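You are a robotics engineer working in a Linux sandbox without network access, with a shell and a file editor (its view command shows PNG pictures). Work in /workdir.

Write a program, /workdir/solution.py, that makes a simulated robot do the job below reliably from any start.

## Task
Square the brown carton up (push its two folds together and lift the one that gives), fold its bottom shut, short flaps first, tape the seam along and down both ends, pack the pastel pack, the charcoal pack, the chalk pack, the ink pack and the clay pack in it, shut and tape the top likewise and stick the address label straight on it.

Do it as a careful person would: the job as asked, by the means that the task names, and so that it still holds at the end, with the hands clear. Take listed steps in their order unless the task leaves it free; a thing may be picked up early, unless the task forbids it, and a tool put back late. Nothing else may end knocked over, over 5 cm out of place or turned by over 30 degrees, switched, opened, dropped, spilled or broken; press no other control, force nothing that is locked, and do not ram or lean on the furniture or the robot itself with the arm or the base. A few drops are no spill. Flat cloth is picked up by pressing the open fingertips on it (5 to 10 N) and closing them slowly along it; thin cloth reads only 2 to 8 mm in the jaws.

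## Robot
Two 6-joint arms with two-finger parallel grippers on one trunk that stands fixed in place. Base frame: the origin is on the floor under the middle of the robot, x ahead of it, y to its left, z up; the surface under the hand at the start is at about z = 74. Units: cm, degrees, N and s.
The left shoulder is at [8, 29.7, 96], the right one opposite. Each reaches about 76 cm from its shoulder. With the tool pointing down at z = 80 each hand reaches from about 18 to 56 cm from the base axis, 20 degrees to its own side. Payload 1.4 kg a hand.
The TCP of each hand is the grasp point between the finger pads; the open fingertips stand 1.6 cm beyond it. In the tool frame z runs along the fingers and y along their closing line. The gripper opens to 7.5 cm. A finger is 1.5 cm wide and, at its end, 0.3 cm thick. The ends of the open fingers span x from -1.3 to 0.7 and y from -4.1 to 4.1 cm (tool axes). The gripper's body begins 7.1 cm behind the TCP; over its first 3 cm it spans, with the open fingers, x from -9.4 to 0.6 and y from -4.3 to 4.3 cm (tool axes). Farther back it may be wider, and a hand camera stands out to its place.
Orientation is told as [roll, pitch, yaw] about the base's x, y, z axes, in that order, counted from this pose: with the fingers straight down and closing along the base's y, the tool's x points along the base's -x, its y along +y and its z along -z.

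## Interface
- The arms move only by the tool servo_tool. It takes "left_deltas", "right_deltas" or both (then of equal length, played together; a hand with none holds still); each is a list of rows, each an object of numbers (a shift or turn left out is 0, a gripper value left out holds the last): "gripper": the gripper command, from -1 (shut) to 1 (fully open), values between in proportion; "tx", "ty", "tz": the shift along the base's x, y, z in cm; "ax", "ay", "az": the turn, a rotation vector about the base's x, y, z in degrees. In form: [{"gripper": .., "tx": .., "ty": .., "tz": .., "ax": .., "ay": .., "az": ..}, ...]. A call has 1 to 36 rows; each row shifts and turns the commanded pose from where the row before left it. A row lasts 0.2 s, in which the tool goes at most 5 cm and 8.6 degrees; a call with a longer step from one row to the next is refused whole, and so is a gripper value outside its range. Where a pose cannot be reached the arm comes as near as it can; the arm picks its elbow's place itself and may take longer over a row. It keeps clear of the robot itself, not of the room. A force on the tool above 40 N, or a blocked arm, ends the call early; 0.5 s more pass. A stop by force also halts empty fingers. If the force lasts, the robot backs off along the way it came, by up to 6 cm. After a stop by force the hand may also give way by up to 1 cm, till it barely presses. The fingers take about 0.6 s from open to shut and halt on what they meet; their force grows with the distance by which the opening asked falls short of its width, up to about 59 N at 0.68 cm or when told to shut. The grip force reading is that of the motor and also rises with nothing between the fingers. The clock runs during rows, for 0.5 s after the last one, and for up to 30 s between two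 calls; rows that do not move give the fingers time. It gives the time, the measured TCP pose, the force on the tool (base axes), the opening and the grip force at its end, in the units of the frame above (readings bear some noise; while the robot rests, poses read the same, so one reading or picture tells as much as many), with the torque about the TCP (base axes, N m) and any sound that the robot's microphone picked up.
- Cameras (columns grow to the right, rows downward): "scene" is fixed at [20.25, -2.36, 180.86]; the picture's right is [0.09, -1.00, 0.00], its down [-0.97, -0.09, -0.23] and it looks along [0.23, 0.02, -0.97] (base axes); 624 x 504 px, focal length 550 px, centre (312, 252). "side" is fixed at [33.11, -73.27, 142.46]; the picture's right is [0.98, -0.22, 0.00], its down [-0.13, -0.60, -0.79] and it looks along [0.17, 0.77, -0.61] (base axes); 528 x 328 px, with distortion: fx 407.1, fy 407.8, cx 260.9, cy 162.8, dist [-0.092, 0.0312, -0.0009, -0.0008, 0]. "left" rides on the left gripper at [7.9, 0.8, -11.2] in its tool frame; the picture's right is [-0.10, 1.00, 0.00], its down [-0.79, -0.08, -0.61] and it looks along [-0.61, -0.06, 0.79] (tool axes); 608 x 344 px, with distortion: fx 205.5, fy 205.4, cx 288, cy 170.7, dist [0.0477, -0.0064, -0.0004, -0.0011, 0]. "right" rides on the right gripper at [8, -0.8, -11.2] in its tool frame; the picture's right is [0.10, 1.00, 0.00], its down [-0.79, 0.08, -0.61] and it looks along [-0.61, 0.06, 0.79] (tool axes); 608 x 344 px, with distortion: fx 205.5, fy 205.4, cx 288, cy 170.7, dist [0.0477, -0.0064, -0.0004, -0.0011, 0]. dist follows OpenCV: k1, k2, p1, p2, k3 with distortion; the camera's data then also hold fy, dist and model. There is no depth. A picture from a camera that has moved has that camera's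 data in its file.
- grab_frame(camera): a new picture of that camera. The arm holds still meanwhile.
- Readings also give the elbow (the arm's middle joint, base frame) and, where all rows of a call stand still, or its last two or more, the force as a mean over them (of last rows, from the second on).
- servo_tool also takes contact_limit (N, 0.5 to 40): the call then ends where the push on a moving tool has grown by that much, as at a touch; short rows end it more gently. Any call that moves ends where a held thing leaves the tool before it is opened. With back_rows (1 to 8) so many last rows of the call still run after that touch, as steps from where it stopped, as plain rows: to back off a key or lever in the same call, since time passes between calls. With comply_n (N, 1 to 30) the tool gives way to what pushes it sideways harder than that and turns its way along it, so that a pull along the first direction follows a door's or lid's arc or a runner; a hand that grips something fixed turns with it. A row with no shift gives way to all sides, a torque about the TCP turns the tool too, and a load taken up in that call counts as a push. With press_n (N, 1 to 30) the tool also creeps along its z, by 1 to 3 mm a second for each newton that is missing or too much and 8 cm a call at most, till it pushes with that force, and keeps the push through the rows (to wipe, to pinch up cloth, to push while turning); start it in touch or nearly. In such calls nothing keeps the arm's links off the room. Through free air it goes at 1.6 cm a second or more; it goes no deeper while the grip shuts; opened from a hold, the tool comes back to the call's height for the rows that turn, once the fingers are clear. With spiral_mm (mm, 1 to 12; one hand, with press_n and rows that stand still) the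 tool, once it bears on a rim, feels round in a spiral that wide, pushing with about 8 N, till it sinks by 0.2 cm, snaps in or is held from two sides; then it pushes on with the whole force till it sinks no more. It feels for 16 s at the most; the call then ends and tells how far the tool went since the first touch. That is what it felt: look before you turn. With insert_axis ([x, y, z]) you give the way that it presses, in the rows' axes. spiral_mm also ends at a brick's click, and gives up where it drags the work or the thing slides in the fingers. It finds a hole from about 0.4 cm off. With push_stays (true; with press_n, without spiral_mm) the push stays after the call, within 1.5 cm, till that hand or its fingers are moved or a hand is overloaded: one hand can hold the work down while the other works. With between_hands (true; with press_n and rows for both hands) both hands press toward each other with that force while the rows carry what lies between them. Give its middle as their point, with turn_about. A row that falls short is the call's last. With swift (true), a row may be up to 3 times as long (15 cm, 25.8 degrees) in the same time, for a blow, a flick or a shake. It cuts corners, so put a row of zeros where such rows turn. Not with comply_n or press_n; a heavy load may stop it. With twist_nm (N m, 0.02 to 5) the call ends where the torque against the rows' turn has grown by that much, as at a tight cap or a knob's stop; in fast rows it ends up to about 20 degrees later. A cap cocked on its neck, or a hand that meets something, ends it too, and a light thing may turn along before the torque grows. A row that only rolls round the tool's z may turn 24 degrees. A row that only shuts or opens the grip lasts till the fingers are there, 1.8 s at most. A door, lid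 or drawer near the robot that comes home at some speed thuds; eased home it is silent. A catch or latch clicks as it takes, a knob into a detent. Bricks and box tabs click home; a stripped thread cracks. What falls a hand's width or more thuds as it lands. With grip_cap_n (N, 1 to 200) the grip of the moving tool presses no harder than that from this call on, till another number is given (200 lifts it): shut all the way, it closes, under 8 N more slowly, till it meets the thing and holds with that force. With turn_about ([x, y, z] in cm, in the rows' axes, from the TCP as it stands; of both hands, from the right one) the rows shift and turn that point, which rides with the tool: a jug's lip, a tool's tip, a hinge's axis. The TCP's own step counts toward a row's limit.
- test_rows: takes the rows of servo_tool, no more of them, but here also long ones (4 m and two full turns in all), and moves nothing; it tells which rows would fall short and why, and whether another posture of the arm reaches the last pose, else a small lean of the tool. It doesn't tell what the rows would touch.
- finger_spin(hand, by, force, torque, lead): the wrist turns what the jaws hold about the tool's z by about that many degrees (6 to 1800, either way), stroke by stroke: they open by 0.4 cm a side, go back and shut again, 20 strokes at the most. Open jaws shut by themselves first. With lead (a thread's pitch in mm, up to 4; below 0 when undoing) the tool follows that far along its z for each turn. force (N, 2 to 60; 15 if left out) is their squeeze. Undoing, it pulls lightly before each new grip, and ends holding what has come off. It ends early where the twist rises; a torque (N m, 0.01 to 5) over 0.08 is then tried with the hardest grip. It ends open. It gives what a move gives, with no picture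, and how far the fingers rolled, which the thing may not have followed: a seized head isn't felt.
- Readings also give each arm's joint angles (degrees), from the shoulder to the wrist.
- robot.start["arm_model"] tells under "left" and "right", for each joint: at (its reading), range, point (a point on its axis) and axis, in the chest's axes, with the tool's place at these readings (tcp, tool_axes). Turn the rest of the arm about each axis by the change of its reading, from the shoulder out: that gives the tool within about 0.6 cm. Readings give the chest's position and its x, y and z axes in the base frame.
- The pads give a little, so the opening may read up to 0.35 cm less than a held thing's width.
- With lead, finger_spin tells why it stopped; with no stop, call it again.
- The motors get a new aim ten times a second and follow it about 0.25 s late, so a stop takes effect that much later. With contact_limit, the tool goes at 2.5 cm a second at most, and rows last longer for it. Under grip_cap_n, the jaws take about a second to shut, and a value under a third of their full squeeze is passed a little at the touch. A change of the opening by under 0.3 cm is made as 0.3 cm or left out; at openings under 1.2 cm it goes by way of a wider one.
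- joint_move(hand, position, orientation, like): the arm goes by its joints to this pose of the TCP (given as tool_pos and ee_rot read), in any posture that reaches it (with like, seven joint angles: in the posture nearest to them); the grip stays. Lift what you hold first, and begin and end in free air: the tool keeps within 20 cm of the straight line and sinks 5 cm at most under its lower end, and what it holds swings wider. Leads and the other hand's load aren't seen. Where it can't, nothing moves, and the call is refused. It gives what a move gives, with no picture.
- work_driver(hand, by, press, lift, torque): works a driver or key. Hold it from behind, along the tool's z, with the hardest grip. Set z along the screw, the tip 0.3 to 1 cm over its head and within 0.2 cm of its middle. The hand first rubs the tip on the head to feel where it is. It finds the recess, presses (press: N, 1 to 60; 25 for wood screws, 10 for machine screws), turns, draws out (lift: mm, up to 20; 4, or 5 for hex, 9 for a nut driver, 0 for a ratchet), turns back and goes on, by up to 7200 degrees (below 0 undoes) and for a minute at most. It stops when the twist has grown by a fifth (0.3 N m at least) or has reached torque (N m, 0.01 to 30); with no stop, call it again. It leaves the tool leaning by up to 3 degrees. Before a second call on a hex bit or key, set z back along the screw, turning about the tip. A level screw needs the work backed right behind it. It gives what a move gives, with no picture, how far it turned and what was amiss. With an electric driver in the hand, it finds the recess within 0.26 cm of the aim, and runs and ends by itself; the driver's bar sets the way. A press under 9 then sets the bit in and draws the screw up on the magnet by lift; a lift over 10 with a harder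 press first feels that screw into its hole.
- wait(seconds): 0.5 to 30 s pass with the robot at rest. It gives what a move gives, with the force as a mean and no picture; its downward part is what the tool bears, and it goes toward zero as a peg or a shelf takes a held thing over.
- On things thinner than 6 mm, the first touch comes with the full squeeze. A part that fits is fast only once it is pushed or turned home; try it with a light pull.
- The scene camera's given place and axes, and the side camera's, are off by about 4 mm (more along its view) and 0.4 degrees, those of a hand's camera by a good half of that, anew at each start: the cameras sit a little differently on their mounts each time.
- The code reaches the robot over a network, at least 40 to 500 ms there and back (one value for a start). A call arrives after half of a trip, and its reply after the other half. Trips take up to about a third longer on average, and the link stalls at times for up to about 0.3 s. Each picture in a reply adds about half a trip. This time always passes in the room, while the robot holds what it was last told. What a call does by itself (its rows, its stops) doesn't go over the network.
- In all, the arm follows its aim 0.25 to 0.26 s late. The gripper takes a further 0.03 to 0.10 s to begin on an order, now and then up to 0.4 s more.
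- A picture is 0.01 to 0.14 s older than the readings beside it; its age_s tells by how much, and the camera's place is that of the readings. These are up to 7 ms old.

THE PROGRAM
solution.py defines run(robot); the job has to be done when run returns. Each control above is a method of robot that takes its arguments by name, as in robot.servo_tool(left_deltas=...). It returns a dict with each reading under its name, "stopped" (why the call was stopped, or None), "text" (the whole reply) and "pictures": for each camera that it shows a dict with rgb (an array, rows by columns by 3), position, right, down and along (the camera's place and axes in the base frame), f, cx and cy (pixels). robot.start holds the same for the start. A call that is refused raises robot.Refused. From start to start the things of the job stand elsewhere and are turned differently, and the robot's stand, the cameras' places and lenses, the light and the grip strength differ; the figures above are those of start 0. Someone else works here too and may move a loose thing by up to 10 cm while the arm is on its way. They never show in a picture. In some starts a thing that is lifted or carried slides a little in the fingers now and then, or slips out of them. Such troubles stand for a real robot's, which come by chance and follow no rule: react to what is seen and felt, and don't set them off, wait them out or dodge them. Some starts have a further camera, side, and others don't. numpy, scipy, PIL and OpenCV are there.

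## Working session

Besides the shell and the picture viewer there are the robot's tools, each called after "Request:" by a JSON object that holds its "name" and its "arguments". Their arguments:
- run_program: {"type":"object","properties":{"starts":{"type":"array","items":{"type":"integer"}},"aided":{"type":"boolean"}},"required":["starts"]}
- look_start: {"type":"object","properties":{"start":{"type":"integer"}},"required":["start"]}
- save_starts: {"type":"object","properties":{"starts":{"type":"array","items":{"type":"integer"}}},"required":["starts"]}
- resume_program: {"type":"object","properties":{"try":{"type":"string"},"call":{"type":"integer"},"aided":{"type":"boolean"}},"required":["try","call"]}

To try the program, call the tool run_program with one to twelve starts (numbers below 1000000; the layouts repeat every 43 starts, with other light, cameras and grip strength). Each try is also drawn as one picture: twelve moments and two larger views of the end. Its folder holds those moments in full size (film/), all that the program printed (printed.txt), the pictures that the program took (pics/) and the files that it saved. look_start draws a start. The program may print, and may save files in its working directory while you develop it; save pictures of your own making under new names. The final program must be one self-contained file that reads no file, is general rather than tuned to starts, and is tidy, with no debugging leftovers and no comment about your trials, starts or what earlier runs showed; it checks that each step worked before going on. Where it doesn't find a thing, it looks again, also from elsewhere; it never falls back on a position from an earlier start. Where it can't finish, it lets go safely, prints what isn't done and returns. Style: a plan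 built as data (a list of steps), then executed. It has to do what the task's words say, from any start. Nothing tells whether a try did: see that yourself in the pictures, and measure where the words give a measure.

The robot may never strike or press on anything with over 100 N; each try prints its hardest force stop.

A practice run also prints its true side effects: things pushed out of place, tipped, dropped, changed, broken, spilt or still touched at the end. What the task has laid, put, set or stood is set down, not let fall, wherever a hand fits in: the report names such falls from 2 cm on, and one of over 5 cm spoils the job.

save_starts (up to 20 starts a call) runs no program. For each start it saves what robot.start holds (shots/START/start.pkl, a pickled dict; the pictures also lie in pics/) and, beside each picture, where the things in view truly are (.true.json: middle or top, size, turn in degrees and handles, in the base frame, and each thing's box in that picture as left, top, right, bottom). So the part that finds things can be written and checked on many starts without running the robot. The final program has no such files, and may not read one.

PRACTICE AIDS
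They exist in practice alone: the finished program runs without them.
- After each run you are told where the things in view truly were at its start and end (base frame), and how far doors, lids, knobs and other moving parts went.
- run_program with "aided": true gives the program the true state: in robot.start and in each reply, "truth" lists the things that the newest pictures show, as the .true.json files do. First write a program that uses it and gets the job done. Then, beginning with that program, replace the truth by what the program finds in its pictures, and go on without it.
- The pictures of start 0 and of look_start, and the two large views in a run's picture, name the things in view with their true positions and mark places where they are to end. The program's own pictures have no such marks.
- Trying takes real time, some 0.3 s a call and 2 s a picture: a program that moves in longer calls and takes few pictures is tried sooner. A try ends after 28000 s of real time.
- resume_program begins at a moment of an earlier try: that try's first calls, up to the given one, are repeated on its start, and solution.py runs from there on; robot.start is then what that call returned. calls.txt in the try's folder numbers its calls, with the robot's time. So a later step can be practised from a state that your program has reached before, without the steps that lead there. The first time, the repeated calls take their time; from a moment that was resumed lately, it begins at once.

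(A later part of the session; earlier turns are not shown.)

```bash
cd /workdir && cat parts/p8_packs.py
```

```text
# ---------------------------------------------------------------- the packs

PAD, HOVER = vec(-0.3, 0, 0.9), 1.2
# Two stacks in the middle, clear of the short flaps' swing: how far across a pack goes in and ends, the height of what
# is beneath it, and its turn. It goes a little farther than there is room, so that the light carton's wall comes to lie against the hand.
BERTHS = {"pastel": (1.5, 4.7, 74.8, 0), "charcoal": (-1.8, -4.5, 74.8, 0), "chalk": (-2.3, -3.9, 77, 90),
          "ink": (3.4, 4.5, 77.2, 0), "clay": (-2.6, -4, 79.8, 90)}
SWING_ROOM = {"ink": 1, "clay": 1.5}  # how far off the middle the upper packs may lie


def pack_pose(top, yaw, pitch=0, roll=0):
    return placing(PAD, top - Z, turn(Z, yaw) @ turn(X, roll) @ turn(Y, -pitch) @ DOWN)


def pack_opening(name):
    return min(PACKS[name][1][1] + 2.6, OPEN)


def grasp_pose(name, place, grasp):
    """The pose that takes a pack; a grasp is (yaw from the pack's, pitch, roll)."""
    return pack_pose(at_height(place, TABLE + PACKS[name][1][2]), place[2] + grasp[0], *grasp[1:])


def grasp_room(job, name, place, grasp):
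    """How much more room a grasp leaves the left arm than it needs."""
    poses, width = [backed(grasp_pose(name, place, grasp), by) for by in (0, 5)], pack_opening(name)
    joints, gap = job.room("left", poses, width, (name, "table"))
    centres, radii = arm_balls("left", inverse("left", *stacked(poses))[0], hand_balls(width))
    beside = min((block_distance(job.solids[tall], centres) - radii).min() for tall in ("carton", "board"))
    body = body_gap("left", told("left", *stacked(poses), job.errors["left"]), hand_balls(width)).min()
    return min(joints / 4 - 1, gap - 0.4, beside - 2.3, body - 2.3)


def pack_grasp(job, name, place):
    """The most upright grasp with which the left hand can take a pack, if there is one. After a failure it asks for more room."""
    grasps = [(flip, pitch, roll) for pitch in (0, 5, -5, 10, -10, 15, -15) for roll in (0, 5, -5, 10, -10) for flip in (0, 180)]
    grasps.sort(key=lambda grasp: abs(grasp[1]) + 2 * abs(grasp[2]))
    return next((grasp for grasp in grasps if grasp_room(job, name, place, grasp) > 0.3 * job.failures), None)


def lane(job, name, way):
    """Points that cover what a pack sweeps on a way."""
    return np.vstack([footprint(job.places[name] + share * way, PACKS[name][1]) for share in np.linspace(0.2, 1, 7)])


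def drag_ways(job, name, near, avoid):
    """Shifts that bring a pack clear of the work place and of circles to avoid, and near if need be; the best first."""
    place, ways, circles = job.places[name], [], np.array([(*job.work, 16), *avoid])
    for x in np.arange(job.front + 7, 70, 2):
        for y in range(12, 44, 2):
            way, reach = vec(x - place[0], y - place[1], 0), norm(vec(x, y) - arm_base("left")[:2])
            end = footprint(place + way, PACKS[name][1])
            if 24 < reach < (51 if near else 64) and norm(way) > 2 and (norm(end[:, None, :2] - circles[:, :2]) > circles[:, 2]).all():
                on_way, at_end = job.gap(lane(job, name, way), name), job.gap(end, name)
                if at_end > 0.5:
                    ways.append((norm(way) + 0.7 * max(0, reach - 47) + 8 * max(0, 3 - at_end) + 12 * max(0, 1 - on_way), *way))
    return [vec(*way[1:]) for way in sorted(ways)[:80]]


def plan_drag(job, name, near, avoid):
    """The pose with the shut fingertips on a pack's top, and the way to draw it, if there is one.

    Best are steep fingers, which do not slide, on the rear of the top, where they do not tip it.
    """
    place, size = job.places[name], PACKS[name][1]
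    outward, ways = heading(at_height(place, 0) - arm_base("left")), drag_ways(job, name, near, avoid)
    for leans, rear, gap in (((10, 20, 30, 39), 1, 1.5), ((30, 36, 41, 0, -15), 0.4, 1),
                             ((20, 30, 36, 41, 0, -15), 0, 0.3), ((60, 66), 1, 0.3)):
        rotations = np.array([leaning(outward + aside, lean, roll)
                              for lean in leans for aside in (0, 25, -25, 60) for roll in (0, 60, -60, 105, -105)])
        for way in ways:
            rim = ((size[:2] / 2 - 0.9) / (abs(unit(way) @ turn(Z, place[2])[:, :2]) + 1e-6)).min()
            heel = at_height(place, TABLE + size[2]) - rear * rim * unit(way)
            points = heel + np.array([2.5 * Z, *np.linspace(0 * Z, way, 6)])[:, None] - rotations @ TIP
            q, margins = inverse("left", points, np.broadcast_to(rotations, (*points.shape, 3)))
            ignore = (name, "table", *PACKS) if gap < 1 else (name, "table")
            free = (margins.min(0) > 1.5) & (job.clearance("left", q, 0, ignore, other=False).min(0) > gap)
            if free.any() and (not near or pack_grasp(job, name, place + way)):
                return placing(TIP, heel, rotations[free.argmax()]), way
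    return None, None


def drag(job, name, near=False, avoid=(), first=True):
    """Draws a pack out of the way, or near; or else the pack that hinders this. Tells whether the hand could get at one."""
    place, (start, way) = job.places[name], plan_drag(job, name, near, avoid)
    swept, room = (lane(job, name, 0 * Z), 5) if start is None else (lane(job, name, way), 0)
    others = PACKS.keys() & job.solids.keys() - {name}
    gap, nearest = min([(block_distance(job.solids[each], swept).min(), each) for each in others], default=(9, None))
    if first and gap < room and drag(job, nearest, avoid=[*avoid, *[(x, y, room + 2.5) for x, y, _ in swept]], first=False):
        return True
    if start is None:
        return False
    job.travel("left", shifted(start, 2.5 * Z), width=0, hold=1)
    if job.seek_near(name) > 1.5:
        return True
    start = shifted(start, (job.places[name] - place) * (1, 1, 0))
    job.line("left", shifted(job.aim["left"], start[0] + 1.5 * Z - job.pose("left")[0]), speed=1, hold=1)
    job.settle("left", start[0] + 1.5 * Z, 0.25, 1)
    lag = (job.aim["left"][0] - job.pose("left")[0]) * (1, 1, 0)
    job.line("left", shifted(start, lag), pushing("left", shifted(start, lag), TIP, -5 * Z), speed=0.6, hold=1)
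    dbg(job, "drag", name, place, way, np.degrees(np.arccos(-start[1][2, 2])), turn_between(DOWN, start[1]))
    level = job.spot("left", TIP)[2]
    for share in np.linspace(0, 1, int(norm(way) / 4) + 2)[1:]:
        job.line("left", pushing("left", shifted(start, share * way), TIP, 2.5 * unit(way) - 5 * Z), speed=1.2)
        if abs(job.spot("left", TIP)[2] - level) > 0.8:
            break
    job.line("left", job.pose("left"), shifted(job.pose("left"), 4 * Z), speed=1.5, hold=1)
    dbg(job, "dragged", name, job.spot("left", TIP), "slide")
    job.note(name, place + way)
    job.seek_near(name)
    return True


def clear_work_place(job):
    """Draws aside the packs that lie where the carton is to stand, or behind that."""
    for name in PACKS:
        for tried in range(4):
            if job.places[name][1] < job.work[1] + 9.5 or norm(footprint(job.places[name], PACKS[name][1])[:, :2] - job.work).min() < 12.5:
                drag(job, name, first=tried < 2)


def clear_left_fold(job):
    """Draws aside the packs that would keep the left hand from its fold."""
    place = choose_flat_place(job)
    for name in PACKS:
        if fold_room(job, place)[0] > fold_room(job, place, name)[0] + 1.5:
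            drag(job, name, avoid=[(*on(place, (22, 0, 0))[:2], 7)], first=False)


def reach_for(job, name):
    """Brings the open left hand over a pack, drawing that near first if need be. Tells the pose that takes it."""
    for tried in range(9):
        known = job.places[name]
        grasp = pack_grasp(job, name, known)
        if grasp is not None:
            job.travel("left", backed(grasp_pose(name, known, grasp), 4.5), width=pack_opening(name), hold=2)
            moved, place = job.seek_near(name), job.places[name]
            if moved < 1.5 and abs(place[2] - known[2]) < 15 and grasp_room(job, name, place, grasp) > -0.5:
                dbg(job, "grasp", grasp)
                return grasp_pose(name, place, grasp)
        elif not drag(job, name, near=True, first=tried < 3):
            break
    raise Failed(f"the {name} pack cannot be reached")


def seize(job, name):
    """Takes a pack from the table. Tells how far its middle lies from the pads, along it."""
    size, pose = PACKS[name][1], reach_for(job, name)
    over = backed(pose, 2.8)
    job.line("left", shifted(over, job.aim["left"][0] - job.pose("left")[0]), speed=1.5, hold=1)
    job.settle("left", over[0], 0.2)
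    job.shift("left", pose[0] - over[0], speed=0.6, hold=1)
    job.settle("left", pose[0], 0.35, 1)
    job.grip("left", 0, grip_cap_n=12)
    if abs(job.width("left") - size[1]) > 0.5:
        raise Failed(f"the fingers missed the {name} pack")
    place = find_pack(job.view("left"), name, around(job.places[name], 8))
    point, rotation = job.pose("left")
    offset = 0 if place is None else (at_height(place, point[2]) - point - rotation @ PAD) @ unit(rotation[:, 0] * (1, 1, 0))
    dbg(job, "seized", name, job.width("left"), offset, "pack")
    job.forget(name)
    job.hold("left", name, np.array([(x * size[0], 0, size[2] / 2, 2.8) for x in (-0.25, 0.25)]))
    job.pack_taken_at = pose
    job.line("left", backed(job.aim["left"], 5), speed=2)
    return np.clip(offset, -1, 1)


def put_pack_back(job):
    name, pose = job.held["left"], job.pack_taken_at
    job.travel("left", backed(pose, 6), hold=1)
    job.line("left", backed(pose, 2), backed(pose, -0.1), speed=0.7, hold=1)
    job.grip("left", pack_opening(name))
    job.hold("left", None)
    job.note(name, job.places[name])
    job.line("left", backed(pose, 6))


def reachable(pose):
    """The pose, tipped away from the left shoulder as far as the arm needs to reach it."""
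    axis = np.cross(pose[0] - arm_base("left"), Z)
    tipped = [placing(PAD, pose[0] + pose[1] @ PAD, turn(axis, angle) @ pose[1]) for angle in range(0, 40, 2)]
    return next((option for option in tipped if margin("left", option) > 3), tipped[-1])


def berth_pose(job, name, s, b, z):
    """The pose that holds a pack's top so far along and across the carton, at a height; the hand leans away from the wall."""
    place, (_, aside, _, twist) = job.places["carton"], BERTHS[name]
    top = on(place, (s, -b - job.off_across, z))
    return reachable(pack_pose(top, place[2] + twist - 180, 0, 0 if twist else 10 * np.sign(aside)))


def sight_carton(job, name):
    """Learns how far across from its known place the left hand's camera, between the long flaps, sees the carton."""
    place, size, (point, rotation), view = job.places["carton"], PACKS[name][1], job.pose("left"), job.view("left")
    view.blank(block(point + rotation[:, 2] * size[2] / 2, size / 2 + 0.4, rotation))
    seen = find_brown(view, lambda values: carton_shape(values, UPRIGHT, job.flaps), place, 0.3)
    dbg(job, "carton from the hand", None if seen is None else (at_height(seen - place, 0) @ np.array(axes(place)).T, seen[2:] - place[2:]))
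    if seen is not None and abs(seen[2] - place[2]) < 10:
        job.off_across = np.clip(at_height(seen - place, 0) @ axes(place)[1], -2.5, 2.5)


def lower_pack(job, name, way, leeway):
    """Lowers a pack through points (along, across, height), and lets go of it if it gets down to within the leeway."""
    start, *way = [berth_pose(job, name, *point) for point in way]
    job.line("left", start, speed=2, hold=1)
    job.settle("left", start[0], 0.3, 1)
    lag = (job.aim["left"][0] - job.pose("left")[0]) * (1, 1, 0)
    dbg(job, "entry", name, lag, "pack")
    job.line("left", *[shifted(pose, lag) for pose in way], speed=1.2, spin=5, hold=1)
    dbg(job, "lowered", name, job.pose("left")[0] - way[-1][0], job.force("left"), "pack")
    job.settle("left", way[-1][0], 0.3, 1)
    job.shift("left", -1.5 * Z, speed=0.7, hold=1)
    dbg(job, "stowed", name, job.pose("left")[0][2] - way[-1][0][2] + HOVER, job.force("left"), "pack")
    if job.pose("left")[0][2] < way[-1][0][2] - HOVER + leeway:
        job.grip("left", PACKS[name][1][1] + 0.9)
        job.hold("left", None)
    out = backed((job.pose("left")[0], way[-1][1]), 3.2)
    job.line("left", out, *[pose for pose in way[-3::-1] if pose[0][2] > out[0][2]], shifted(start, Z / 2), speed=2)


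def stow(job, name, offset):
    """Puts the pack in the hand into the carton, the hand's body before its camera. Where it is held up, it tries a little to the side."""
    size, (entry, aside, floor, twist) = PACKS[name][1], BERTHS[name]
    low, s = floor + size[2] + HOVER, np.clip(-0.05 - offset, -1.1, 0.7)
    if twist:
        way = np.array([(0, entry + offset / 2, 86.5), (0, aside, 85.2), (0, aside, low)])
    else:
        way = np.array([(1.5, entry, 86.5), (1.5, entry, 84.2), (-0.8, entry, 83.6), (s, aside, max(82, low)), (s, aside, low)])
    over = partial(berth_pose, job, name, *way[0, :2])
    for _ in range(3):
        job.travel("left", over(94.5 + size[2]), hold=2)
        if not job.moved("carton"):
            break
    if not twist:
        sight_carton(job, name)
    job.line("left", over(94.5 + size[2]), over(91), speed=2)
    for nudge, leeway in ((0, 1.7), (0.9, 1.4), (-0.9, 1.2), (1.8, 1.2)):
        if job.held["left"]:
            lower_pack(job, name, way + nudge * np.sign(aside) * Y, leeway)
    job.line("left", over(97), speed=2)
    if job.held["left"]:
        raise Failed("the hand did not get down into the carton")


def inside(job, name):
    """Whether a pack is seen in the carton: by the scene camera, or else by its colour from above. Shaded card can pass for orange."""
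    carton, view, colour = job.find("carton"), job.view(), PACKS[name][0]
    place = find_pack(view, name, around(carton, 11), BERTHS[name][2])
    dbg(job, "berth", name, None if place is None else (at_height(place, 0) - at_height(carton, 0)) @ np.array(axes(carton)).T, "pack")
    if colour == "orange" and job.seek(view, name):
        return False
    if place is not None:
        return True
    job.travel("left", berth_pose(job, "pastel", 0, 1.5, 98), hold=2)
    share, count = job.view("left").share([corners(standing(carton, (20, 13, 6), TABLE + 1))], colour)
    dbg(job, "from above", share * count)
    job.travel("left", ASIDE)
    return share * count > 450


def pack(job, name):
    if name not in job.solids and inside(job, name):
        return
    steer(job, 90, 2.2)
    job.find(name)
    stow(job, name, seize(job, name))
    job.travel("left", ASIDE)
    if not inside(job, name) and job.seek(job.view(), name):
        raise Failed(f"the {name} pack is not in the carton")


def clear_swing(job, end):
    """Draws the upper pack that is most in a short flap's way from that end of the carton, with shut fingertips on its top."""
    def lies(name):
        place = find_pack(view, name, around(carton, 11), BERTHS[name][2])
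        return vec(end, 0.8 * BERTHS[name][1]) if place is None else np.array(axes(carton)) @ at_height(place - carton[:3], 0)

    def on_top(by, up=0):
        return berth_pose(job, name, min(s + 0.8 * end, 1.2) - by * end, np.clip(b, -3.4, 3.2), BERTHS[name][2] + size[2] + 1.7 + up)

    job.park(*SIDE)
    carton, view = job.find("carton"), job.view()
    name = max(SWING_ROOM, key=lambda each: end * lies(each)[0] - SWING_ROOM[each])
    (s, b), size, inward = lies(name), PACKS[name][1], -end * axes(carton)[0]
    dbg(job, "in the swing", name, s, b, "pack")
    job.travel("left", on_top(0, 14), width=0, hold=1)
    job.line("left", on_top(0, 2), speed=2, hold=1)
    job.settle("left", on_top(0, 2)[0], 0.3, 1)
    job.line("left", on_top(0), pushing("left", on_top(0), TIP, -6 * Z), speed=0.6, hold=1)
    start, way, lead = job.spot("left", TIP), np.clip(end * s + 0.2, 1, 2.5), 0
    dbg(job, "pressed", name, job.pose("left")[0] - on_top(0)[0], "pack")
    for _ in range(3):
        if (missing := way - (job.spot("left", TIP) - start) @ inward) > 0.25:
            lead += 0.8 * missing
            job.line("left", pushing("left", on_top(lead), TIP, 2 * inward - 6 * Z), speed=0.6, hold=1)
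            dbg(job, "drawn", name, job.spot("left", TIP) - start, "pack")
    job.line("left", job.pose("left"), shifted(job.pose("left"), 2.5 * Z), on_top(way, 14), speed=2)
    dbg(job, "cleared", name, way, "pack")
```

```bash
cd /workdir && cat parts/p3_things.py parts/p2_sight.py
```

```text
# ---------------------------------------------------------------- the things; a place is (x, y, yaw)

PACKS = {"pastel": ("orange", vec(8.5, 5.6, 2.4)), "charcoal": ("dark", vec(10, 4, 2.2)),
         "chalk": ("green", vec(8.2, 5.2, 2.8)), "ink": ("blue", vec(6.2, 4.2, 4)), "clay": ("red", vec(7, 4.5, 2.4))}
LABEL, LABEL_Z = vec(11.4, 7.6, 0), 81.5
GUN_Z, ROLL, ROLLER, GUN_WEIGHT_AT = 76.9, vec(13, 2.6, 0), vec(23.5, -3.5, 0), vec(11, 1, 0)
HANDLE = block((0.3, 0, 0), (6.3, 1.15, 1.6))
HALF_LONG, HALF_SHORT, FLAP = 11.2, 7.7, 7.5
FLAPS = ("left", "right", "near", "far")
BOTTOM_UP, UPRIGHT, LID = 91.3, 83.9, 0.55  # the heights of the upper short flaps' creases, and of the shut lid over them


def on(place, local, z=0):
    """Points given in a place's own axes, their heights counted from z."""
    return vec(place[0], place[1], z) + np.asarray(local) @ turn(Z, place[2]).T


def standing(place, size, floor=TABLE):
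    return block((place[0], place[1], floor + size[2] / 2), vec(*size) / 2, turn(Z, place[2]))


def disc(centre, radius, low, high):
    return np.array([centre + vec(radius * cos(a), radius * sin(a), z) for a in range(0, 360, 20) for z in (low, high)])


def flat_panels(place):
    panels = ((7.5, 22, 25.3, 0.2), (-11, 15, 24.5, 0.4), (11, 15, 24.5, 0.8), (-7.5, 22, 25.3, 1.1))
    return [block(on(place, (s, 0, up), TABLE), (long / 2, wide / 2, 0.18), turn(Z, place[2])) for s, long, wide, up in panels]


def flat_shape(place):
    return [corners(panel) for panel in flat_panels(place)]


def gun_handle(place):
    return [on(place, corners(HANDLE), GUN_Z), on(place, disc(ROLL, 3.6, 2.7, 2.8), GUN_Z)]


def gun_roll(place):
    return [on(place, disc(ROLL, 5.3, -2.4, 2.4), GUN_Z)]


def gun_pose(place):
    """The place of a gun that does not lie flat goes on with its rise, its pitch and its roll."""
    x, y, yaw, rise, pitch, roll = (*place, 0, 0, 0)[:6]
    return vec(x, y, GUN_Z + rise), Rotation.from_euler("ZYX", (yaw, pitch, roll), degrees=True).as_matrix()


def prism(outline, low, high):
    return np.array([(x, y, z) for x, y in outline for z in (low, high)])


STEEL, HUB, TAPE, GRIP = 1, 2, 3, 4
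GUN_PARTS = [(prism([(5.5, -1.8), (5.5, 3.8), (16, 3.8), (23.7, -3.3), (23, -4.4)], -2.9, -2.6), STEEL), (disc(ROLL, 3.6, -2.5, -2.4), HUB),
             (prism([(18, 4), (18, 3), (24.7, -3.5), (23.5, -4.7)], -2.4, 2.4), TAPE), (disc(ROLL, 5.3, -2.4, 2.4), TAPE),
             (corners(HANDLE), GRIP), (disc(ROLL, 3.6, 2.4, 2.7), HUB)]
RED = colour_weights(-1.5, red=2, orange=-0.5)
PAINT_WEIGHTS = np.array([0 * RED, colour_weights(-0.7, grey=0.3, white=0.2, dark=0.2), RED,
                          colour_weights(-1, orange=1, brown=0.1, yellow=-0.4), RED])


def gun_shape(pose):
    return [pose[0] + part @ pose[1].T for part, _ in GUN_PARTS]


def gun_over_table(place):
    return min(part[:, 2].min() for part in gun_shape(gun_pose(place))) - TABLE


def gun_marks(view, pose):
    """For the pixels round a gun in this pose, the paint that should show there, and how well the colour agrees."""
    order = 1 if (view.origin - pose[0]) @ pose[1][:, 2] > 0 else -1
    paints = view.outline(gun_shape(pose)[::order], [paint for _, paint in GUN_PARTS][::order])
    left, top, wide, high = cv2.boundingRect(paints)
    paints, colours = (image[top:top + high, left:left + wide] for image in (paints, view.colours))
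    return paints * (colours != HIDDEN), PAINT_WEIGHTS[paints, colours]


def label_shape(place, z=LABEL_Z):
    return [corners(standing(place, LABEL, z))]


def middle(points):
    return points[:, :2].mean(0)


def find_flat(view, near=None):
    """The place of the flat carton; its yaw runs along its length, to the left."""
    weights = view.weights(brown=1, mat=-1)
    spots = [near[:2]] if near is not None else [middle(p) for p in view.patches(TABLE, 60, "brown") if middle(p)[0] < 70]
    starts = [(x + dx, y + dy, yaw) for x, y in spots[:3] for dx in (-4, 0, 4) for dy in (-4, 0, 4) for yaw in range(50, 131, 10)]
    if starts:
        place = view.fit([(flat_shape, weights)], starts, (2, 2, 5))
        rim = on(place, [(21.5 * side, 4 * i, 1) for side in (-1, 1) for i in range(-2, 3)]
                 + [(5 * i, 15.5 * side, 1) for side in (-1, 1) for i in range(-3, 4)], TABLE)
        if view.share(flat_shape(place), "brown")[0] > 0.85 and np.mean(view.colour_at(rim) == "brown") < 0.2:
            return place
    return None


def axes(place):
    """The ways along the carton to its left end, and across it away from the robot."""
    return turn(Z, place[2]) @ X, turn(Z, place[2]) @ -Y


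def tube_shape(place):
    """The walls of the squared carton that lies on a long side; a fourth value is the angle at its corners."""
    along, across = axes(place)
    foot = [at_height(place, TABLE) + side * HALF_LONG * along for side in (-1, 1)]
    ring = foot + [point + 2 * HALF_SHORT * (sin(place[3]) * Z + cos(place[3]) * along) for point in foot[::-1]]
    return [np.array([point + end * across for point in (ring[i - 1], ring[i]) for end in (-12.4, 12.4)]) for i in range(4)]


def carton_shape(place, crease, flaps):
    """The standing carton with its flaps folded by these angles; a fourth value is the angle at its corners."""
    a, b = turn(Z, place[2] + (90 - place[3]) / 2) @ X * HALF_LONG, turn(Z, place[2] + (90 + place[3]) / 2) @ X * HALF_SHORT
    parts, floor = [], []
    for out, edge, angle in zip((a, -a, b, -b), (b, b, a, a), (flaps[name] for name in FLAPS)):
        rim = at_height(place, crease + 0.2) + out + np.array([edge, -edge])
        inward = -unit(out - edge * (out @ edge) / (edge @ edge))
        floor.append(rim - (crease + 0.2 - TABLE) * Z)
        parts += [np.vstack([rim, floor[-1]]), np.vstack([rim, rim + FLAP * (cos(angle) * Z + sin(angle) * inward)])]
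    return parts + [np.vstack(floor)] * (crease == UPRIGHT)


def find_brown(view, shape, near, slack=4):
    """The place and corner angle with which a shape of the carton fits the picture."""
    weights = view.weights(brown=1, orange=0.5, mat=-1)
    expected, scale = np.r_[near[:3], 90], vec(1, 1, 4, slack)
    far = [middle(patch) for patch in view.patches(TABLE + 10, 80, "brown", "orange") if norm(middle(patch) - near[:2]) < 25]
    for starts in ([expected + (x, y, yaw, 0) for x in (-2, 0, 2) for y in (-2, 0, 2) for yaw in (-10, 0, 10)],
                   [(x, y, near[2] + yaw, 90) for x, y in far[:2] for yaw in range(-90, 90, 15)]):
        if starts:
            place = view.fit([(shape, weights)], starts, (1, 1, 4, 4), lambda values: 4 * np.abs((values - expected) / scale).sum())
            bare, count = view.share(shape(place), "mat")
            brown = view.share(shape(place), "brown", "orange")[0]
            if bare < 0.06 and brown > 0.55 and count > 0.15 * view.outline(shape(place)).sum():
                return place
    return None


def find_tube(view, near):
    """The place of the squared carton, unless it leans too far or the flat carton fits the picture better."""
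    def score(parts):
        return (view.weights(brown=1, mat=-1) * view.outline(parts)).sum()

    place, flat = find_brown(view, tube_shape, near, 0.5), find_flat(view, near)
    squared = place is not None and abs(place[3] - 90) < 25 and (flat is None or score(flat_shape(flat)) < 1.06 * score(tube_shape(place)))
    return place if squared else None


def find_pack(view, name, likely, floor=TABLE):
    """The place of a pack that lies flat at a height, at a spot that is likely.

    It is known by its white band; one that has rolled over, only if its colour is a rare one.
    """
    colour, size = PACKS[name]

    def shape(place, grown=0):
        return [corners(standing(place, size + (grown, grown, 0), floor))]

    def band(place):
        return [on(place, size * [(x, y, 1) for x in (0.14, 0.42) for y in (-0.46, 0.46)], floor)]

    body = view.weights(-1, **{"grey": 0.3, "white": 0.3, "brown": -0.7, colour: 1})
    layers = [(shape, 1.3 * body), (lambda place: shape(place, 1.6), -0.3 * body), (band, view.weights(white=0.7, **{colour: -0.7}))]
    best, best_mark = None, 0.55
    for x, y in [spot for spot in view.spots(floor + size[2], 4, colour) if likely(spot)][:8]:
        starts = [(x + d * cos(yaw), y + d * sin(yaw), yaw) for yaw in range(0, 360, 20) for d in (0, 1.5, 3)]
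        place = view.fit(layers, starts, (1, 1, 8))
        (own, count), (wide, wide_count) = (view.share(shape(place, grown), colour, "white", "grey") for grown in (0, 2.4))
        spill = (wide * wide_count - own * count) / max(wide_count - count, 1)
        coloured, banded = view.share(shape(place), colour)[0], view.share(band(place), "white", "grey")[0]
        mark = min(own, 3 * coloured, max(0.2 + banded, 0 if colour in ("dark", "orange") else coloured - 0.25),
                   1.3 * count / max(view.outline(shape(place)).sum(), 1)) - 0.6 * max(spill - 0.25, 0)
        if mark > best_mark and all(likely(on(place, (side * size[0] / 2, 0, 0))[:2]) for side in (-1, 1)):
            best, best_mark = place, mark
    return best


def find_gun(view, near=None):
    """The place of the tape gun's handle; its yaw points to the nose."""
    layers = [(gun_handle, view.weights(-1, red=1)), (gun_roll, view.weights(-1, red=0.5, orange=1, yellow=0.5, brown=0.4))]
    spots = [middle(patch) for patch in view.patches(GUN_Z + 2, 8, "red")]
    starts = [(*(spot - turn(Z, yaw)[:2] @ part), yaw) for spot in spots for part in (0 * ROLL, ROLL) for yaw in range(-180, 180, 15)]
    starts = starts if near is None else [near[:3]] + [start for start in starts if norm(near[:2] - start[:2]) < 14]
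    if starts:
        place = view.fit(layers, starts, (1, 1, 5))
        (red, count), (roll, _) = view.share(gun_handle(place)[:1], "red"), view.share(gun_roll(place), "red", "orange", "brown")
        if red > 0.7 and roll > 0.7 and count > 0.4 * view.outline(gun_handle(place)[:1]).sum() > 0:
            return place
    return None


def find_fallen_gun(view):
    """The place of a tape gun that may lie anywhere, and any way up."""
    def cost(place, worst=-2):
        height = gun_over_table(place)
        return max(15 * height, -100 * height) - np.maximum(gun_marks(view, gun_pose(place))[1], worst).sum()

    def starts(roll):
        for pitch in (-20, 0, 20):
            rise = -gun_over_table((0, 0, 0, 0, pitch, roll))
            for pixel, part, yaw in product(pixels, (0 * ROLL, ROLL + Y), range(0, 360, 15)):
                point, rotation = gun_pose((0, 0, yaw, rise, pitch, roll))
                point = point + rotation @ part
                yield (*(view.on_level(pixel, point[2]) - point)[:2], yaw, rise, pitch, roll)

    def agrees(place):
        paints, marks = gun_marks(view, gun_pose(place))
        return all(np.sum(paints == paint) > 150 and np.mean(marks[paints == paint] > 0) > least
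                   for paint, least in ((GRIP, 0.72), (TAPE, 0.55)))

    steps = (1, 1, 6, 2, 10, 20)
    pixels = [view.project(patch.mean(0)) for patch in view.patches(GUN_Z, 5, "red") if middle(patch)[1] < 12][:3]
    fits = [descend(cost, [descend(partial(cost, worst=-0.2), starts(roll), steps)], steps) for roll in (-90, 0, 90, 180) if pixels]
    place = min(filter(agrees, fits), key=cost, default=None)
    dbg(view, min(fits, key=cost, default=None) if place is None else place, [cost(f) for f in fits], [agrees(f) for f in fits])
    lies_flat = place is not None and gun_pose(place)[1][2, 2] > cos(14) and place[3] < 1.5
    return find_gun(view, place) if lies_flat else place


def find_label(view, z=LABEL_Z, near=None, least=0.75):
    """The place of the address label; its yaw runs along its length."""
    weights = view.weights(-1, white=1, grey=-0.2, dark=-0.5)
    best, best_mark = None, least
    for patch in view.patches(z, 25, "white"):
        x, y = middle(patch)
        if np.ptp(patch, axis=0).max() > 20 or (norm(near[:2] - (x, y)) > 14 if near is not None else not (45 < x < 95 and -45 < y < 5)):
            continue
        place = view.fit([(lambda p: label_shape(p, z), weights)], [(x, y, yaw) for yaw in range(-90, 90, 10)], (1, 1, 5))
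        rim = on(place, [(x, y, 0) for x in range(-2, 7) for y in (-4.8, 4.8)], z)
        mark = view.share(label_shape(place, z), "white", "grey")[0] - np.mean(view.colour_at(rim) == "white")
        if mark > best_mark:
            best, best_mark = vec(place[0], place[1], wrap(place[2], 180)), mark
    return best


def find_room(view):
    """The table's front edge, and solids for the wall, its window sill, the board and the cloth."""
    patches = view.patches(TABLE, 40, "mat")
    if not patches:
        raise Failed("the table is not in view")
    mat = np.vstack([patch for patch in patches if abs(middle(patch)[1] - 5) < 50 and 15 < middle(patch)[0] < 95])
    front, left = np.percentile(mat[:, 0], 0.3), np.percentile(mat[:, 1], 99.8)
    lines = np.arange(0, 31, 3)
    ends = np.array([np.max(mat[abs(mat[:, 1] - y) < 1, 0], initial=55) for y in lines])
    slope = np.median([(ends[j] - ends[i]) / (lines[j] - lines[i]) for j in range(len(lines)) for i in range(j)])
    board = (np.median(ends - slope * lines), 0, -np.degrees(np.arctan(np.clip(slope, -0.3, 0.3))))
    right = max([y for y in range(-20, 0) if view.colour_at(on(board, (3.5, y, 0), TABLE)) == "mat"], default=-20)
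    solids = {"wall": block((50, max(left, 40) + 6, 110), (90, 5, 60)), "sill": block((front - 37.5, max(left, 40), 98), (40, 5, 3)),
              "board": block(on(board, (5, right + 30, 95)), (5, 30, 21), turn(Z, board[2]))}
    cloth = [patch for patch in view.patches(TABLE + 2, 25, "yellow") if middle(patch)[1] < -30]
    low, high = np.percentile(cloth[0], (0.5, 99.5), axis=0) if cloth else (vec(35, -70, 76), vec(65, -42, 76))
    solids["cloth"] = block((low + high) / 2, (high - low) / 2 + (0, 0, 3))
    return front, solids


def around(place, distance):
    return lambda spot: norm(spot - place[:2]) < distance

# ---------------------------------------------------------------- pictures

# Hues as (log red/green, log blue/green), counted from the blue mat's.
HUES = {
    "mat": [(0, 0), (0.08, -0.03), (-0.06, 0.04)],
    "grey": [(0.24, -0.17), (0.32, -0.25)],
    "brown": [(0.48, -0.48), (0.56, -0.58)],
    "orange": [(0.7, -0.72), (0.82, -0.95), (0.92, -1.3)],
    "yellow": [(0.42, -0.9), (0.5, -1.3)],
    "red": [(0.72, -0.3), (1.0, -0.34), (1.35, -0.5)],
    "green": [(0.05, -0.42), (-0.15, -0.56), (-0.35, -0.72)],
    "blue": [(0.1, 0.17), (0, 0.3), (-0.12, 0.45)],
}
COLOURS = list(HUES) + ["dark", "white", "hidden"]
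HIDDEN = COLOURS.index("hidden")
MAT_TONE = vec(-0.25, 0.16, 4.7)
CORNERS = np.array([(x, y, z) for x in (-1, 1) for y in (-1, 1) for z in (-1, 1)])


def colour_map(rgb):
    """For each pixel, its place in COLOURS."""
    log = np.log(cv2.GaussianBlur(rgb.astype(np.float32), (0, 0), 0.6) + 4)
    tone = np.stack([log[..., 0] - log[..., 1], log[..., 2] - log[..., 1], log.mean(-1)], -1)
    mat = (norm(tone[..., :2] - MAT_TONE[:2]) < 0.2) & (tone[..., 2] > 3.8)
    tone -= np.median(tone[mat], 0) if mat.sum() > 3000 else MAT_TONE
    colours = np.argmin([np.min([np.hypot(tone[..., 0] - a, tone[..., 1] - b) for a, b in hues], 0) for hues in HUES.values()], 0)
    mat = (norm(tone[..., :2]) < 0.1).astype(np.float32)
    light = tone[..., 2] - cv2.blur(mat * tone[..., 2], (51, 51)) / (cv2.blur(mat, (51, 51)) + 0.02)
    grey = colours == COLOURS.index("grey")
    colours[grey & (light < -0.3)] = COLOURS.index("dark")
    colours[grey & (light > 0.3)] = COLOURS.index("white")
    return colours.astype(np.uint8)


def colour_weights(other, **weights):
    return np.array([weights.get(name, 0 if name == "hidden" else other) for name in COLOURS], np.float32)


def corners(solid):
    centre, rotation, half = solid
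    return centre + (CORNERS * half) @ rotation.T


def hand_parts(pose, width):
    """The fingers and the gripper's body as convex sets of points."""
    finger = np.array([(x, y, z) for z, wide, thick in ((1.8, 1.2, 0.5), (-4.5, 7, 2.4), (-7.1, 9, 2.4))
                       for x in (0.9, -wide) for y in (width / 2 - 0.15, width / 2 + thick)])
    body = corners(block((-4.4, 0, -8.6), (5.2, 5.5, 1.7)))
    return [pose[0] + part @ pose[1].T for part in (finger, finger * (1, -1, 1), body)]


def descend(cost, starts, steps):
    """The values of least cost that are found downhill from the four best starts."""
    def refine(values, scale):
        simplex = values + scale * np.vstack([np.zeros(len(steps)), np.diag(steps)])
        return minimize(cost, values, method="Nelder-Mead", options=dict(initial_simplex=simplex, xatol=0.1 * scale, fatol=1e9)).x

    best = min((refine(values, 1) for values in sorted((vec(*start) for start in starts), key=cost)[:4]), key=cost)
    return refine(refine(best, 0.5), 0.25)


class View:
    """A picture sorted into colours, with the robot's own arms blanked."""

    def __init__(self, picture, rig=None, correction=UNMOVED):
        rotation = Rotation.from_matrix(np.array([picture[name] for name in ("right", "down", "along")]).T).as_matrix()
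        self.origin, self.axes = compose(correction, (vec(*picture["position"]), rotation))
        self.focal = vec(picture["f"], picture.get("fy", picture["f"]))
        self.centre = vec(picture["cx"], picture["cy"])
        self.rgb = picture["rgb"]
        if "dist" in picture:
            matrix = np.array([(self.focal[0], 0, self.centre[0]), (0, self.focal[1], self.centre[1]), (0, 0, 1)])
            self.rgb = cv2.undistort(self.rgb, matrix, vec(*picture["dist"]))
        self.colours = colour_map(self.rgb)
        hidden = (self.rgb.max(-1) == 0).astype(np.uint8) if "dist" in picture else np.zeros_like(self.colours)
        for hand in SIDE if rig else ():
            pose = rig.pose(hand)
            hidden |= self.outline(hand_parts(pose, rig.width(hand)))
            if norm(pose[0] - self.origin) > 15:
                centres, radii = arm_balls(hand, inverse(hand, *pose)[0], hand_balls(0)[-4:])
                for pixel, depth, radius in zip(self.project(centres), self.depth(centres), radii + 1):
                    if depth > radius:
                        cv2.circle(hidden, tuple(pixel.astype(int).tolist()), int(self.focal[0] * radius / depth), 1, -1)
        self.colours[hidden > 0] = HIDDEN

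    def depth(self, points):
        return (points - self.origin) @ self.axes[:, 2]

    def project(self, points):
        local = (points - self.origin) @ self.axes
        return self.centre + self.focal * np.clip(local[..., :2] / np.maximum(local[..., 2:], 0.5), -20, 20)

    def on_level(self, pixels, z):
        """Where the sight lines of pixels meet a height."""
        rays = np.concatenate([(pixels - self.centre) / self.focal, np.ones_like(pixels[..., :1])], -1) @ self.axes.T
        return self.origin + rays * (z - self.origin[2]) / np.minimum(rays[..., 2:], -1e-3)

    def weights(self, other=0.0, **weights):
        return colour_weights(other, **weights)[self.colours]

    def colour_at(self, points):
        pixels = self.project(points).round().astype(int)
        inside = ((pixels >= 0) & (pixels < self.colours.shape[::-1])).all(-1)
        pixels = pixels * inside[..., None]
        return np.array(COLOURS)[np.where(inside, self.colours[pixels[..., 1], pixels[..., 0]], HIDDEN)]

    def outline(self, parts, paints=repeat(1)):
        """The pixels that convex sets of points cover, each painted over those before it."""
        mask = np.zeros_like(self.colours)
        for part, paint in zip(parts, paints):
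            if self.depth(part).max() > 1:
                cv2.fillConvexPoly(mask, cv2.convexHull((self.project(part) * 16).round().astype(np.int32)), paint, shift=4)
        return mask

    def blank(self, *solids):
        self.colours[self.outline([corners(solid) for solid in solids]) > 0] = HIDDEN

    def share(self, parts, *colours):
        """The part of an outline's visible pixels that has one of these colours, and their number."""
        seen = self.colours[(self.outline(parts) > 0) & (self.colours != HIDDEN)]
        return np.isin(seen, [COLOURS.index(name) for name in colours]).sum() / max(len(seen), 1), len(seen)

    def patches(self, z, least, *colours):
        """The points, at a height, of each patch of these colours that covers so many square cm; largest first."""
        mask = np.isin(self.colours, [COLOURS.index(name) for name in colours]).astype(np.uint8)
        mask = cv2.morphologyEx(cv2.morphologyEx(mask, cv2.MORPH_OPEN, np.ones((2, 2))), cv2.MORPH_CLOSE, np.ones((3, 3)))
        _, labels, stats, _ = cv2.connectedComponentsWithStats(mask)
        found = []
        for label in 1 + np.flatnonzero(stats[1:, 4] > 12):
            points = self.on_level(np.argwhere(labels == label)[:, ::-1].astype(float), z)
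            area = np.sum(self.depth(points) ** 3) / self.focal.prod() / (self.origin[2] - z)
            if area > least:
                found.append((area, points))
        return [points for _, points in sorted(found, key=lambda item: -item[0])]

    def spots(self, z, apart, *colours):
        """The thickest spots of these colours, at a height and so far apart."""
        mask = np.isin(self.colours, [COLOURS.index(name) for name in colours]).astype(np.uint8)
        thickness = cv2.distanceTransform(cv2.morphologyEx(mask, cv2.MORPH_CLOSE, np.ones((2, 2))), cv2.DIST_L2, 5)
        rows, columns = np.nonzero((thickness >= cv2.dilate(thickness, np.ones((7, 7)))) & (thickness > 1.5))
        points = self.on_level(np.stack([columns, rows], -1).astype(float), z)
        sizes, found = thickness[rows, columns] * self.depth(points) / self.focal[0], []
        for i in np.argsort(-sizes):
            if 0.45 < sizes[i] < 5 and all(norm(points[i, :2] - other) > apart for other in found):
                found.append(points[i, :2])
        return found

    def fit(self, layers, starts, steps, doubt=lambda values: 0):
        """The values with which a shape best covers its colours.

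        Each layer is a function from values to convex parts, with a weight for each pixel.
        """
        def cost(values):
            return doubt(values) - sum(cv2.sumElems(cv2.copyTo(weights, self.outline(shape(values))))[0] for shape, weights in layers)

        return descend(cost, starts, steps)
```

```bash
cd /workdir && cat parts/p4_job.py parts/p0_head.py
```

```text
# ---------------------------------------------------------------- looking round

TIP = vec(0, 0, 1.6)
PARKED = {"left": (vec(11, 11, 99), turn(Z, -80) @ DOWN), "right": (vec(11, -47, 99), turn(Z, -80) @ DOWN)}
ASIDE = (vec(30, 28, 97), turn(Z, -40) @ DOWN)
# Joint angles, the same for both arms: high ones to search from, and unlike ones that show how far the joints are off.
LOOKOUTS = np.array([(0, 0, 82, 86, 90, 0), (25, 12, 72, 84, 90, -5), (15, -18, 100, 84, 90, 35)])
POSTURES = np.array([(-7, 41, 75, 75, 38, 0), (8, 17, 103, 34, 62, 67), (43, 24, 84, 55, 72, 89), (55, 25, 92, 68, 117, 41),
                     (20, 7, 117, 46, 91, 37), (34, -4, 134, 25, 113, -20), (29, 12, 112, 65, 95, -75), (21, 31, 77, 61, 91, -35)])
LASTING_ERRORS, PASSING_ERRORS = vec(1.5, 1.5, 1.5, 4, 2.5, 3, 2, 1.2, 0.8), vec(0.25, 0.25, 0.25, 0.6, 0.6, 0.5, 0.1, 0.1, 0.1)


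def leaning(towards, lean, roll=0):
    """Tool axes with the fingers leant from straight down towards a heading; unrolled, the camera is underneath."""
    return turn(Z, towards) @ turn(Y, -lean) @ DOWN @ turn(Z, roll)


def margin(hand, *poses):
    return inverse(hand, *stacked(poses))[1].min()


def footprint(place, size, z=TABLE + 1):
    """Points that cover a thing's outline at a height."""
    return on(place, [(x * size[0], y * size[1], 0) for x in np.linspace(-0.5, 0.5, 5) for y in (-0.5, 0, 0.5)], z)


class Job(Rig):
    """The robot with what it knows of the things."""

    def __init__(self, robot):
        super().__init__(robot)
        self.front, self.work, self.pack_taken_at, self.loosened, self.places = None, None, None, False, {}
        self.crease, self.flaps, self.anchors, self.grasp, self.skew = BOTTOM_UP, dict.fromkeys(FLAPS, 0), set(), None, 0
        self.failures, self.off_across, self.lost = 0, 0, set()
        self.solids["wall"] = block((50, 47, 110), (90, 5, 60))
        self.solids["things"] = block((60, 0, TABLE), (45, 70, 8))

    def picture(self, camera):
        return self.call("grab_frame", camera=camera)["pictures"][camera]

    def view(self, camera="scene"):
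        picture = self.picture(camera)
        return View(picture, self, compose(self.pose(camera), undo(self.read_pose(camera))) if camera in SIDE else UNMOVED)

    def views(self, name):
        """Looks at a thing: first as the arms are, then with them out of the way, then from elsewhere."""
        yield self.view()
        self.park(*[hand for hand in SIDE if not self.held[hand]])
        yield self.view()
        if "side" in self.robot.start["pictures"]:
            yield self.view("side")
        hand = "right" if name in ("gun", "label") else "left"
        for q in LOOKOUTS:
            if not self.held[hand] and self.clearance(hand, q) > 2:
                self.travel(hand, forward(hand, q)[:2], hold=2)
                yield self.view(hand)

    def park(self, *hands):
        for hand in hands:
            if norm(self.aim[hand][0] - PARKED[hand][0]) > 3:
                self.travel(hand, PARKED[hand])

    def room(self, hand, poses, width=0, ignore=()):
        """The least joint margin and the least gap of an arm at these poses."""
        q, margins = inverse(hand, *stacked(poses))
        return margins.min(), self.clearance(hand, q, width, ignore, other=False).min() if margins.min() > 0 else 0

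    def gap(self, points, *ignore):
        return min(block_distance(solid, points).min() for name, solid in self.solids.items() if not name.startswith(("table", *ignore)))

    def note(self, name, place):
        """Keeps a thing's place, and its bulk as something to keep clear of."""
        self.places[name] = place
        self.lost.discard(name)
        if name in PACKS:
            self.solids[name] = standing(place, PACKS[name][1])
        elif name == "flat":
            self.solids["carton"] = standing(place, (37.5, 25, 1.2))
        elif name == "tube":
            self.solids["carton"] = standing(place, (23.5, 25, 15.8))
        elif name == "carton":
            height = self.crease + LID - TABLE + max(FLAP * cos(min(self.flaps.values())), 1.2)
            self.solids["carton"] = standing(place, (22.8, 15.8, height))
        elif name == "label":
            self.solids["feeder"] = standing((*on(place, (2.6, 0, 0))[:2], place[2]), (12, 12, LABEL_Z - TABLE))
        elif name == "gun":
            bulk = {"handle": block(X, (7, 1.2, 1.6)), "nose": block((21, -2, 0), (3.75, 2.75, 2.9)),
                    "plate": block((11, 1, -2.75), (5.5, 2.8, 0.2)),
                    **{f"roll {yaw}": block(ROLL, (4.9, 2.8, 2.7), turn(Z, yaw)) for yaw in (0, 60, 120)}}
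            self.solids.update({f"gun {part}": (*compose(gun_pose(place), solid), solid[2]) for part, solid in bulk.items()})

    def forget(self, name):
        self.solids = {key: solid for key, solid in self.solids.items() if not key.startswith(name)}

    def on_table(self, spot):
        return self.front < spot[0] < self.front + 55 and -25 < spot[1] < 55 and all(
            block_distance(self.solids[name], at_height(spot, TABLE + 2)) > -doubt
            for name, doubt in (("wall", 3.5), ("board", 1), ("carton", 1)) if name in self.solids)

    def seek(self, view, name):
        """Looks for a thing in one picture, and notes it. Tells whether it was seen."""
        if name in PACKS:
            view.blank(*[(centre, rotation, half + 0.8) for key, (centre, rotation, half) in self.solids.items()
                         if key.startswith(("feeder", "gun"))])
            place = find_pack(view, name, self.on_table)
        elif name == "tube":
            place = find_tube(view, self.places[name])
        elif name == "carton":
            view.blank(*[block(self.spot("right", ball[:3]), [ball[3] + 0.5] * 3) for ball in self.load["right"]])
            place = find_brown(view, lambda values: carton_shape(values, self.crease, self.flaps), self.places[name])
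        elif name == "label":
            place = find_label(view, least=0.88 - 0.15 * self.failures)
        elif name == "gun" and (name in self.lost or len(self.places.get(name, ())) > 3):
            place = find_fallen_gun(view)
        else:
            place = {"flat": find_flat, "gun": find_gun}[name](view, self.places.get(name))
        dbg(self, "seek", name, place)
        if place is not None:
            self.note(name, place)
        return place is not None

    def find(self, name):
        if not any(self.seek(view, name) for view in self.views(name)):
            self.lost.add(name)
            raise Failed(f"the {name} is nowhere to be seen")
        return self.places[name]

    def seek_near(self, name):
        """Looks at a pack with the left hand's camera, else from elsewhere. Tells how far it is from where it was."""
        known, here = self.places[name], self.aim["left"]
        place = find_pack(self.view("left"), name, lambda spot: around(known, 18)(spot) and self.on_table(spot))
        dbg(self, "seek near", name, place)
        if place is None:
            self.park("left")
            place = self.find(name)
            self.travel("left", here, hold=1)
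        place[2] = known[2] + wrap(place[2] - known[2], 180)
        self.note(name, place)
        return norm((place - known)[:2])

    def moved(self, name, by=1.5):
        """Looks again as the arms are, and tells whether a thing is no longer where it was."""
        known = self.places[name]
        return self.seek(self.view(), name) and max(norm(self.places[name][:2] - known[:2]), abs(self.places[name][2] - known[2]) / 5) > by


class Sighting:
    """A hand camera's picture, which tells how far the outlines of things on the mat lie from where they should."""

    def __init__(self, hand, pose, view):
        self.hand, self.view, self.q = hand, view, inverse(hand, *pose)[0]
        self.mount = compose(undo(pose), (view.origin, view.axes))
        mat, hidden = (view.colours == COLOURS.index("mat")).astype(np.uint8), view.colours == HIDDEN
        mat = cv2.morphologyEx(cv2.morphologyEx(mat, cv2.MORPH_OPEN, np.ones((3, 3))), cv2.MORPH_CLOSE, np.ones((3, 3)))
        hidden[[0, -1]] = hidden[:, [0, -1]] = True
        mat = mat[tuple(distance_transform_edt(hidden, return_indices=True)[1])] > 0
        self.inside = cv2.GaussianBlur(np.where(mat, distance_transform_edt(mat) - 0.5, 0.5 - distance_transform_edt(~mat)), (0, 0), 1)
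        self.free = distance_transform_edt(~hidden)

    def sample(self, image, points, errors):
        """A picture's values at points, for an arm with these errors."""
        self.view.origin, self.view.axes = compose(truly(self.hand, self.q, errors), self.mount)
        return map_coordinates(image, self.view.project(points).T[::-1], order=1, mode="nearest")

    def misses(self, solids, errors):
        """How far inside the mat the solids' outlines lie, in pixels, and how that grows with each error."""
        parts = [corners(solid) for solid in solids]
        points = np.vstack([np.linspace(part[i], part[i ^ bit], int(norm(part[i] - part[i ^ bit]) / 1.2) + 2)[1:-1]
                            for part in parts for i in range(8) for bit in (1, 2, 4) if i & bit])
        points = points[(self.sample(self.free, points, errors) > 3) & (self.view.depth(points) > 3)]
        points = points[self.sample(cv2.distanceTransform(self.view.outline(parts), cv2.DIST_L2, 3), points, errors) < 1.1]
        slopes = [self.sample(self.inside, points, errors + step) - self.sample(self.inside, points, errors - step)
                  for step in np.eye(9) / 10]
        return self.sample(self.inside, points, errors), 5 * np.array(slopes).T


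def fit_errors(sightings, flat, packs):
    """How far an arm's joints and place are off, and the share of the outlines that then fits.

    Each posture has errors of its own besides, from play and sag.
    """
    spread = np.r_[LASTING_ERRORS, np.tile(PASSING_ERRORS, len(sightings))]
    values, pick = np.zeros(len(spread)), np.eye(len(spread)).reshape(-1, 9, len(spread))
    for scale in np.geomspace(40, 1, 24):
        normal, pull, fitting = np.diag(spread ** -2), -values / spread ** 2, []
        for each, mix in zip(sightings, pick[0] + pick[1:]):
            misses, slopes = each.misses(flat + packs * int(scale < 6), mix @ values)
            weighted = (slopes @ mix).T / (1 + (misses / scale) ** 2) ** 2 / (2 * min(scale, 10)) ** 2
            normal, pull = normal + weighted @ slopes @ mix, pull - weighted @ misses
            fitting += list(abs(misses) < 2)
        values += np.linalg.solve(normal, pull)
    return values[:9], sum(fitting) / max(len(fitting), 200)


def calibrate(job, hand):
    """Looks at the things in several postures, and so learns where a hand truly is."""
    sightings = []
    for q in POSTURES:
        job.travel(hand, forward(hand, q)[:2], width=0, hold=2)
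        picture = job.picture(hand)
        sightings.append(Sighting(hand, job.read_pose(hand), View(picture, job)))
    job.park(hand)
    errors, fitting = fit_errors(sightings, flat_panels(job.places["flat"]), [job.solids[name] for name in PACKS])
    dbg(job, "errors", errors, 100 * fitting)
    if job.moved("flat", 0.8) or fitting < 0.35:
        raise Failed(f"the {hand} hand's pictures do not agree with the scene camera's")
    job.errors[hand] = errors
    job.aim[hand] = job.corrected(hand, job.asked[hand])


def choose_work_place(job):
    """The spot where the carton can turn freely, in good reach and with room for the gun's nose at its right end."""
    def cost(spot):
        outline = np.vstack([footprint((*spot, yaw), (22.8, 15.8)) for yaw in (90, 120, TAPING_YAW)])
        nose = on((*spot, TAPING_YAW), [(s, 0, 5) for s in (-14, -17)], TABLE)
        return (norm((spot - (41, 0)) * (1, 0.7)) + 4 * max(0, job.front + 9.5 - spot[0])
                + 4 * max(0, 2 - job.gap(outline, "carton", "body", "gun", *PACKS))
                + 4 * max(0, 3 - job.gap(nose, "carton", "gun", *PACKS)))

    return min((vec(x, y) for x in np.arange(39, 44, 0.5) for y in np.arange(-2, 2.6, 0.5)), key=cost)


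def survey(job):
    """Finds the room and all the things."""
    job.park(*SIDE)
    view = job.view()
    job.front, solids = find_room(view)
    job.solids.update(solids)
    for name in [name for name in ("flat", "label", "gun", *PACKS) if not job.seek(view, name)]:
        job.find(name)
    job.forget("things")
    job.work = choose_work_place(job)
    dbg(job, "work", job.work, job.front)
"""Squares up, tapes, packs, shuts and labels the brown carton.

Lengths are in cm, angles in degrees and forces in N, in the robot's base frame.
A pose is a pair (point, rotation matrix).
"""
import re
from contextlib import suppress
from functools import partial
from itertools import product, repeat

import cv2
import numpy as np
from scipy.ndimage import distance_transform_edt, map_coordinates
from scipy.optimize import minimize
from scipy.spatial.transform import Rotation

X, Y, Z = np.eye(3)
DOWN = np.diag([-1.0, 1.0, -1.0])
SIDE = {"left": 1, "right": -1}
UNMOVED = (np.zeros(3), np.eye(3))
TABLE = 74.0


class Failed(Exception):
    """A step did not work. It tells how many steps back the work has to be taken up again."""

    def __init__(self, words, back=0):
        super().__init__(words)
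        self.back = back


def vec(*values):
    return np.array(values, float)


def norm(v):
    return np.linalg.norm(v, axis=-1)


def unit(v):
    return v / norm(v)[..., None]


def sin(degrees):
    return np.sin(np.radians(degrees))


def cos(degrees):
    return np.cos(np.radians(degrees))


def heading(v):
    return np.degrees(np.arctan2(v[..., 1], v[..., 0]))


def wrap(degrees, period=360):
    return (degrees + period / 2) % period - period / 2


def turn(axis, degrees):
    return Rotation.from_rotvec(np.multiply.outer(np.radians(degrees), unit(axis))).as_matrix()


def turn_between(a, b):
    return Rotation.from_matrix(b @ a.T).as_rotvec(degrees=True)


def frame(z, x):
    """The rotation whose z axis is z and whose x axis is nearest to x."""
    z = unit(z)
    y = unit(np.cross(z, x))
    return np.stack([np.cross(y, z), y, z], -1)


def at_height(point, z):
    return vec(point[0], point[1], z)


def shifted(pose, by):
    return pose[0] + by, pose[1]


def backed(pose, by):
    """The pose drawn back along its fingers."""
    return pose[0] - by * pose[1][:, 2], pose[1]


def compose(outer, inner):
    return outer[0] + outer[1] @ inner[0], outer[1] @ inner[1]


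def undo(pose):
    return -pose[0] @ pose[1], pose[1].T


def placing(spot, point, rotation):
    """The pose that puts a spot given in tool axes on a point."""
    return point - rotation @ spot, rotation
```

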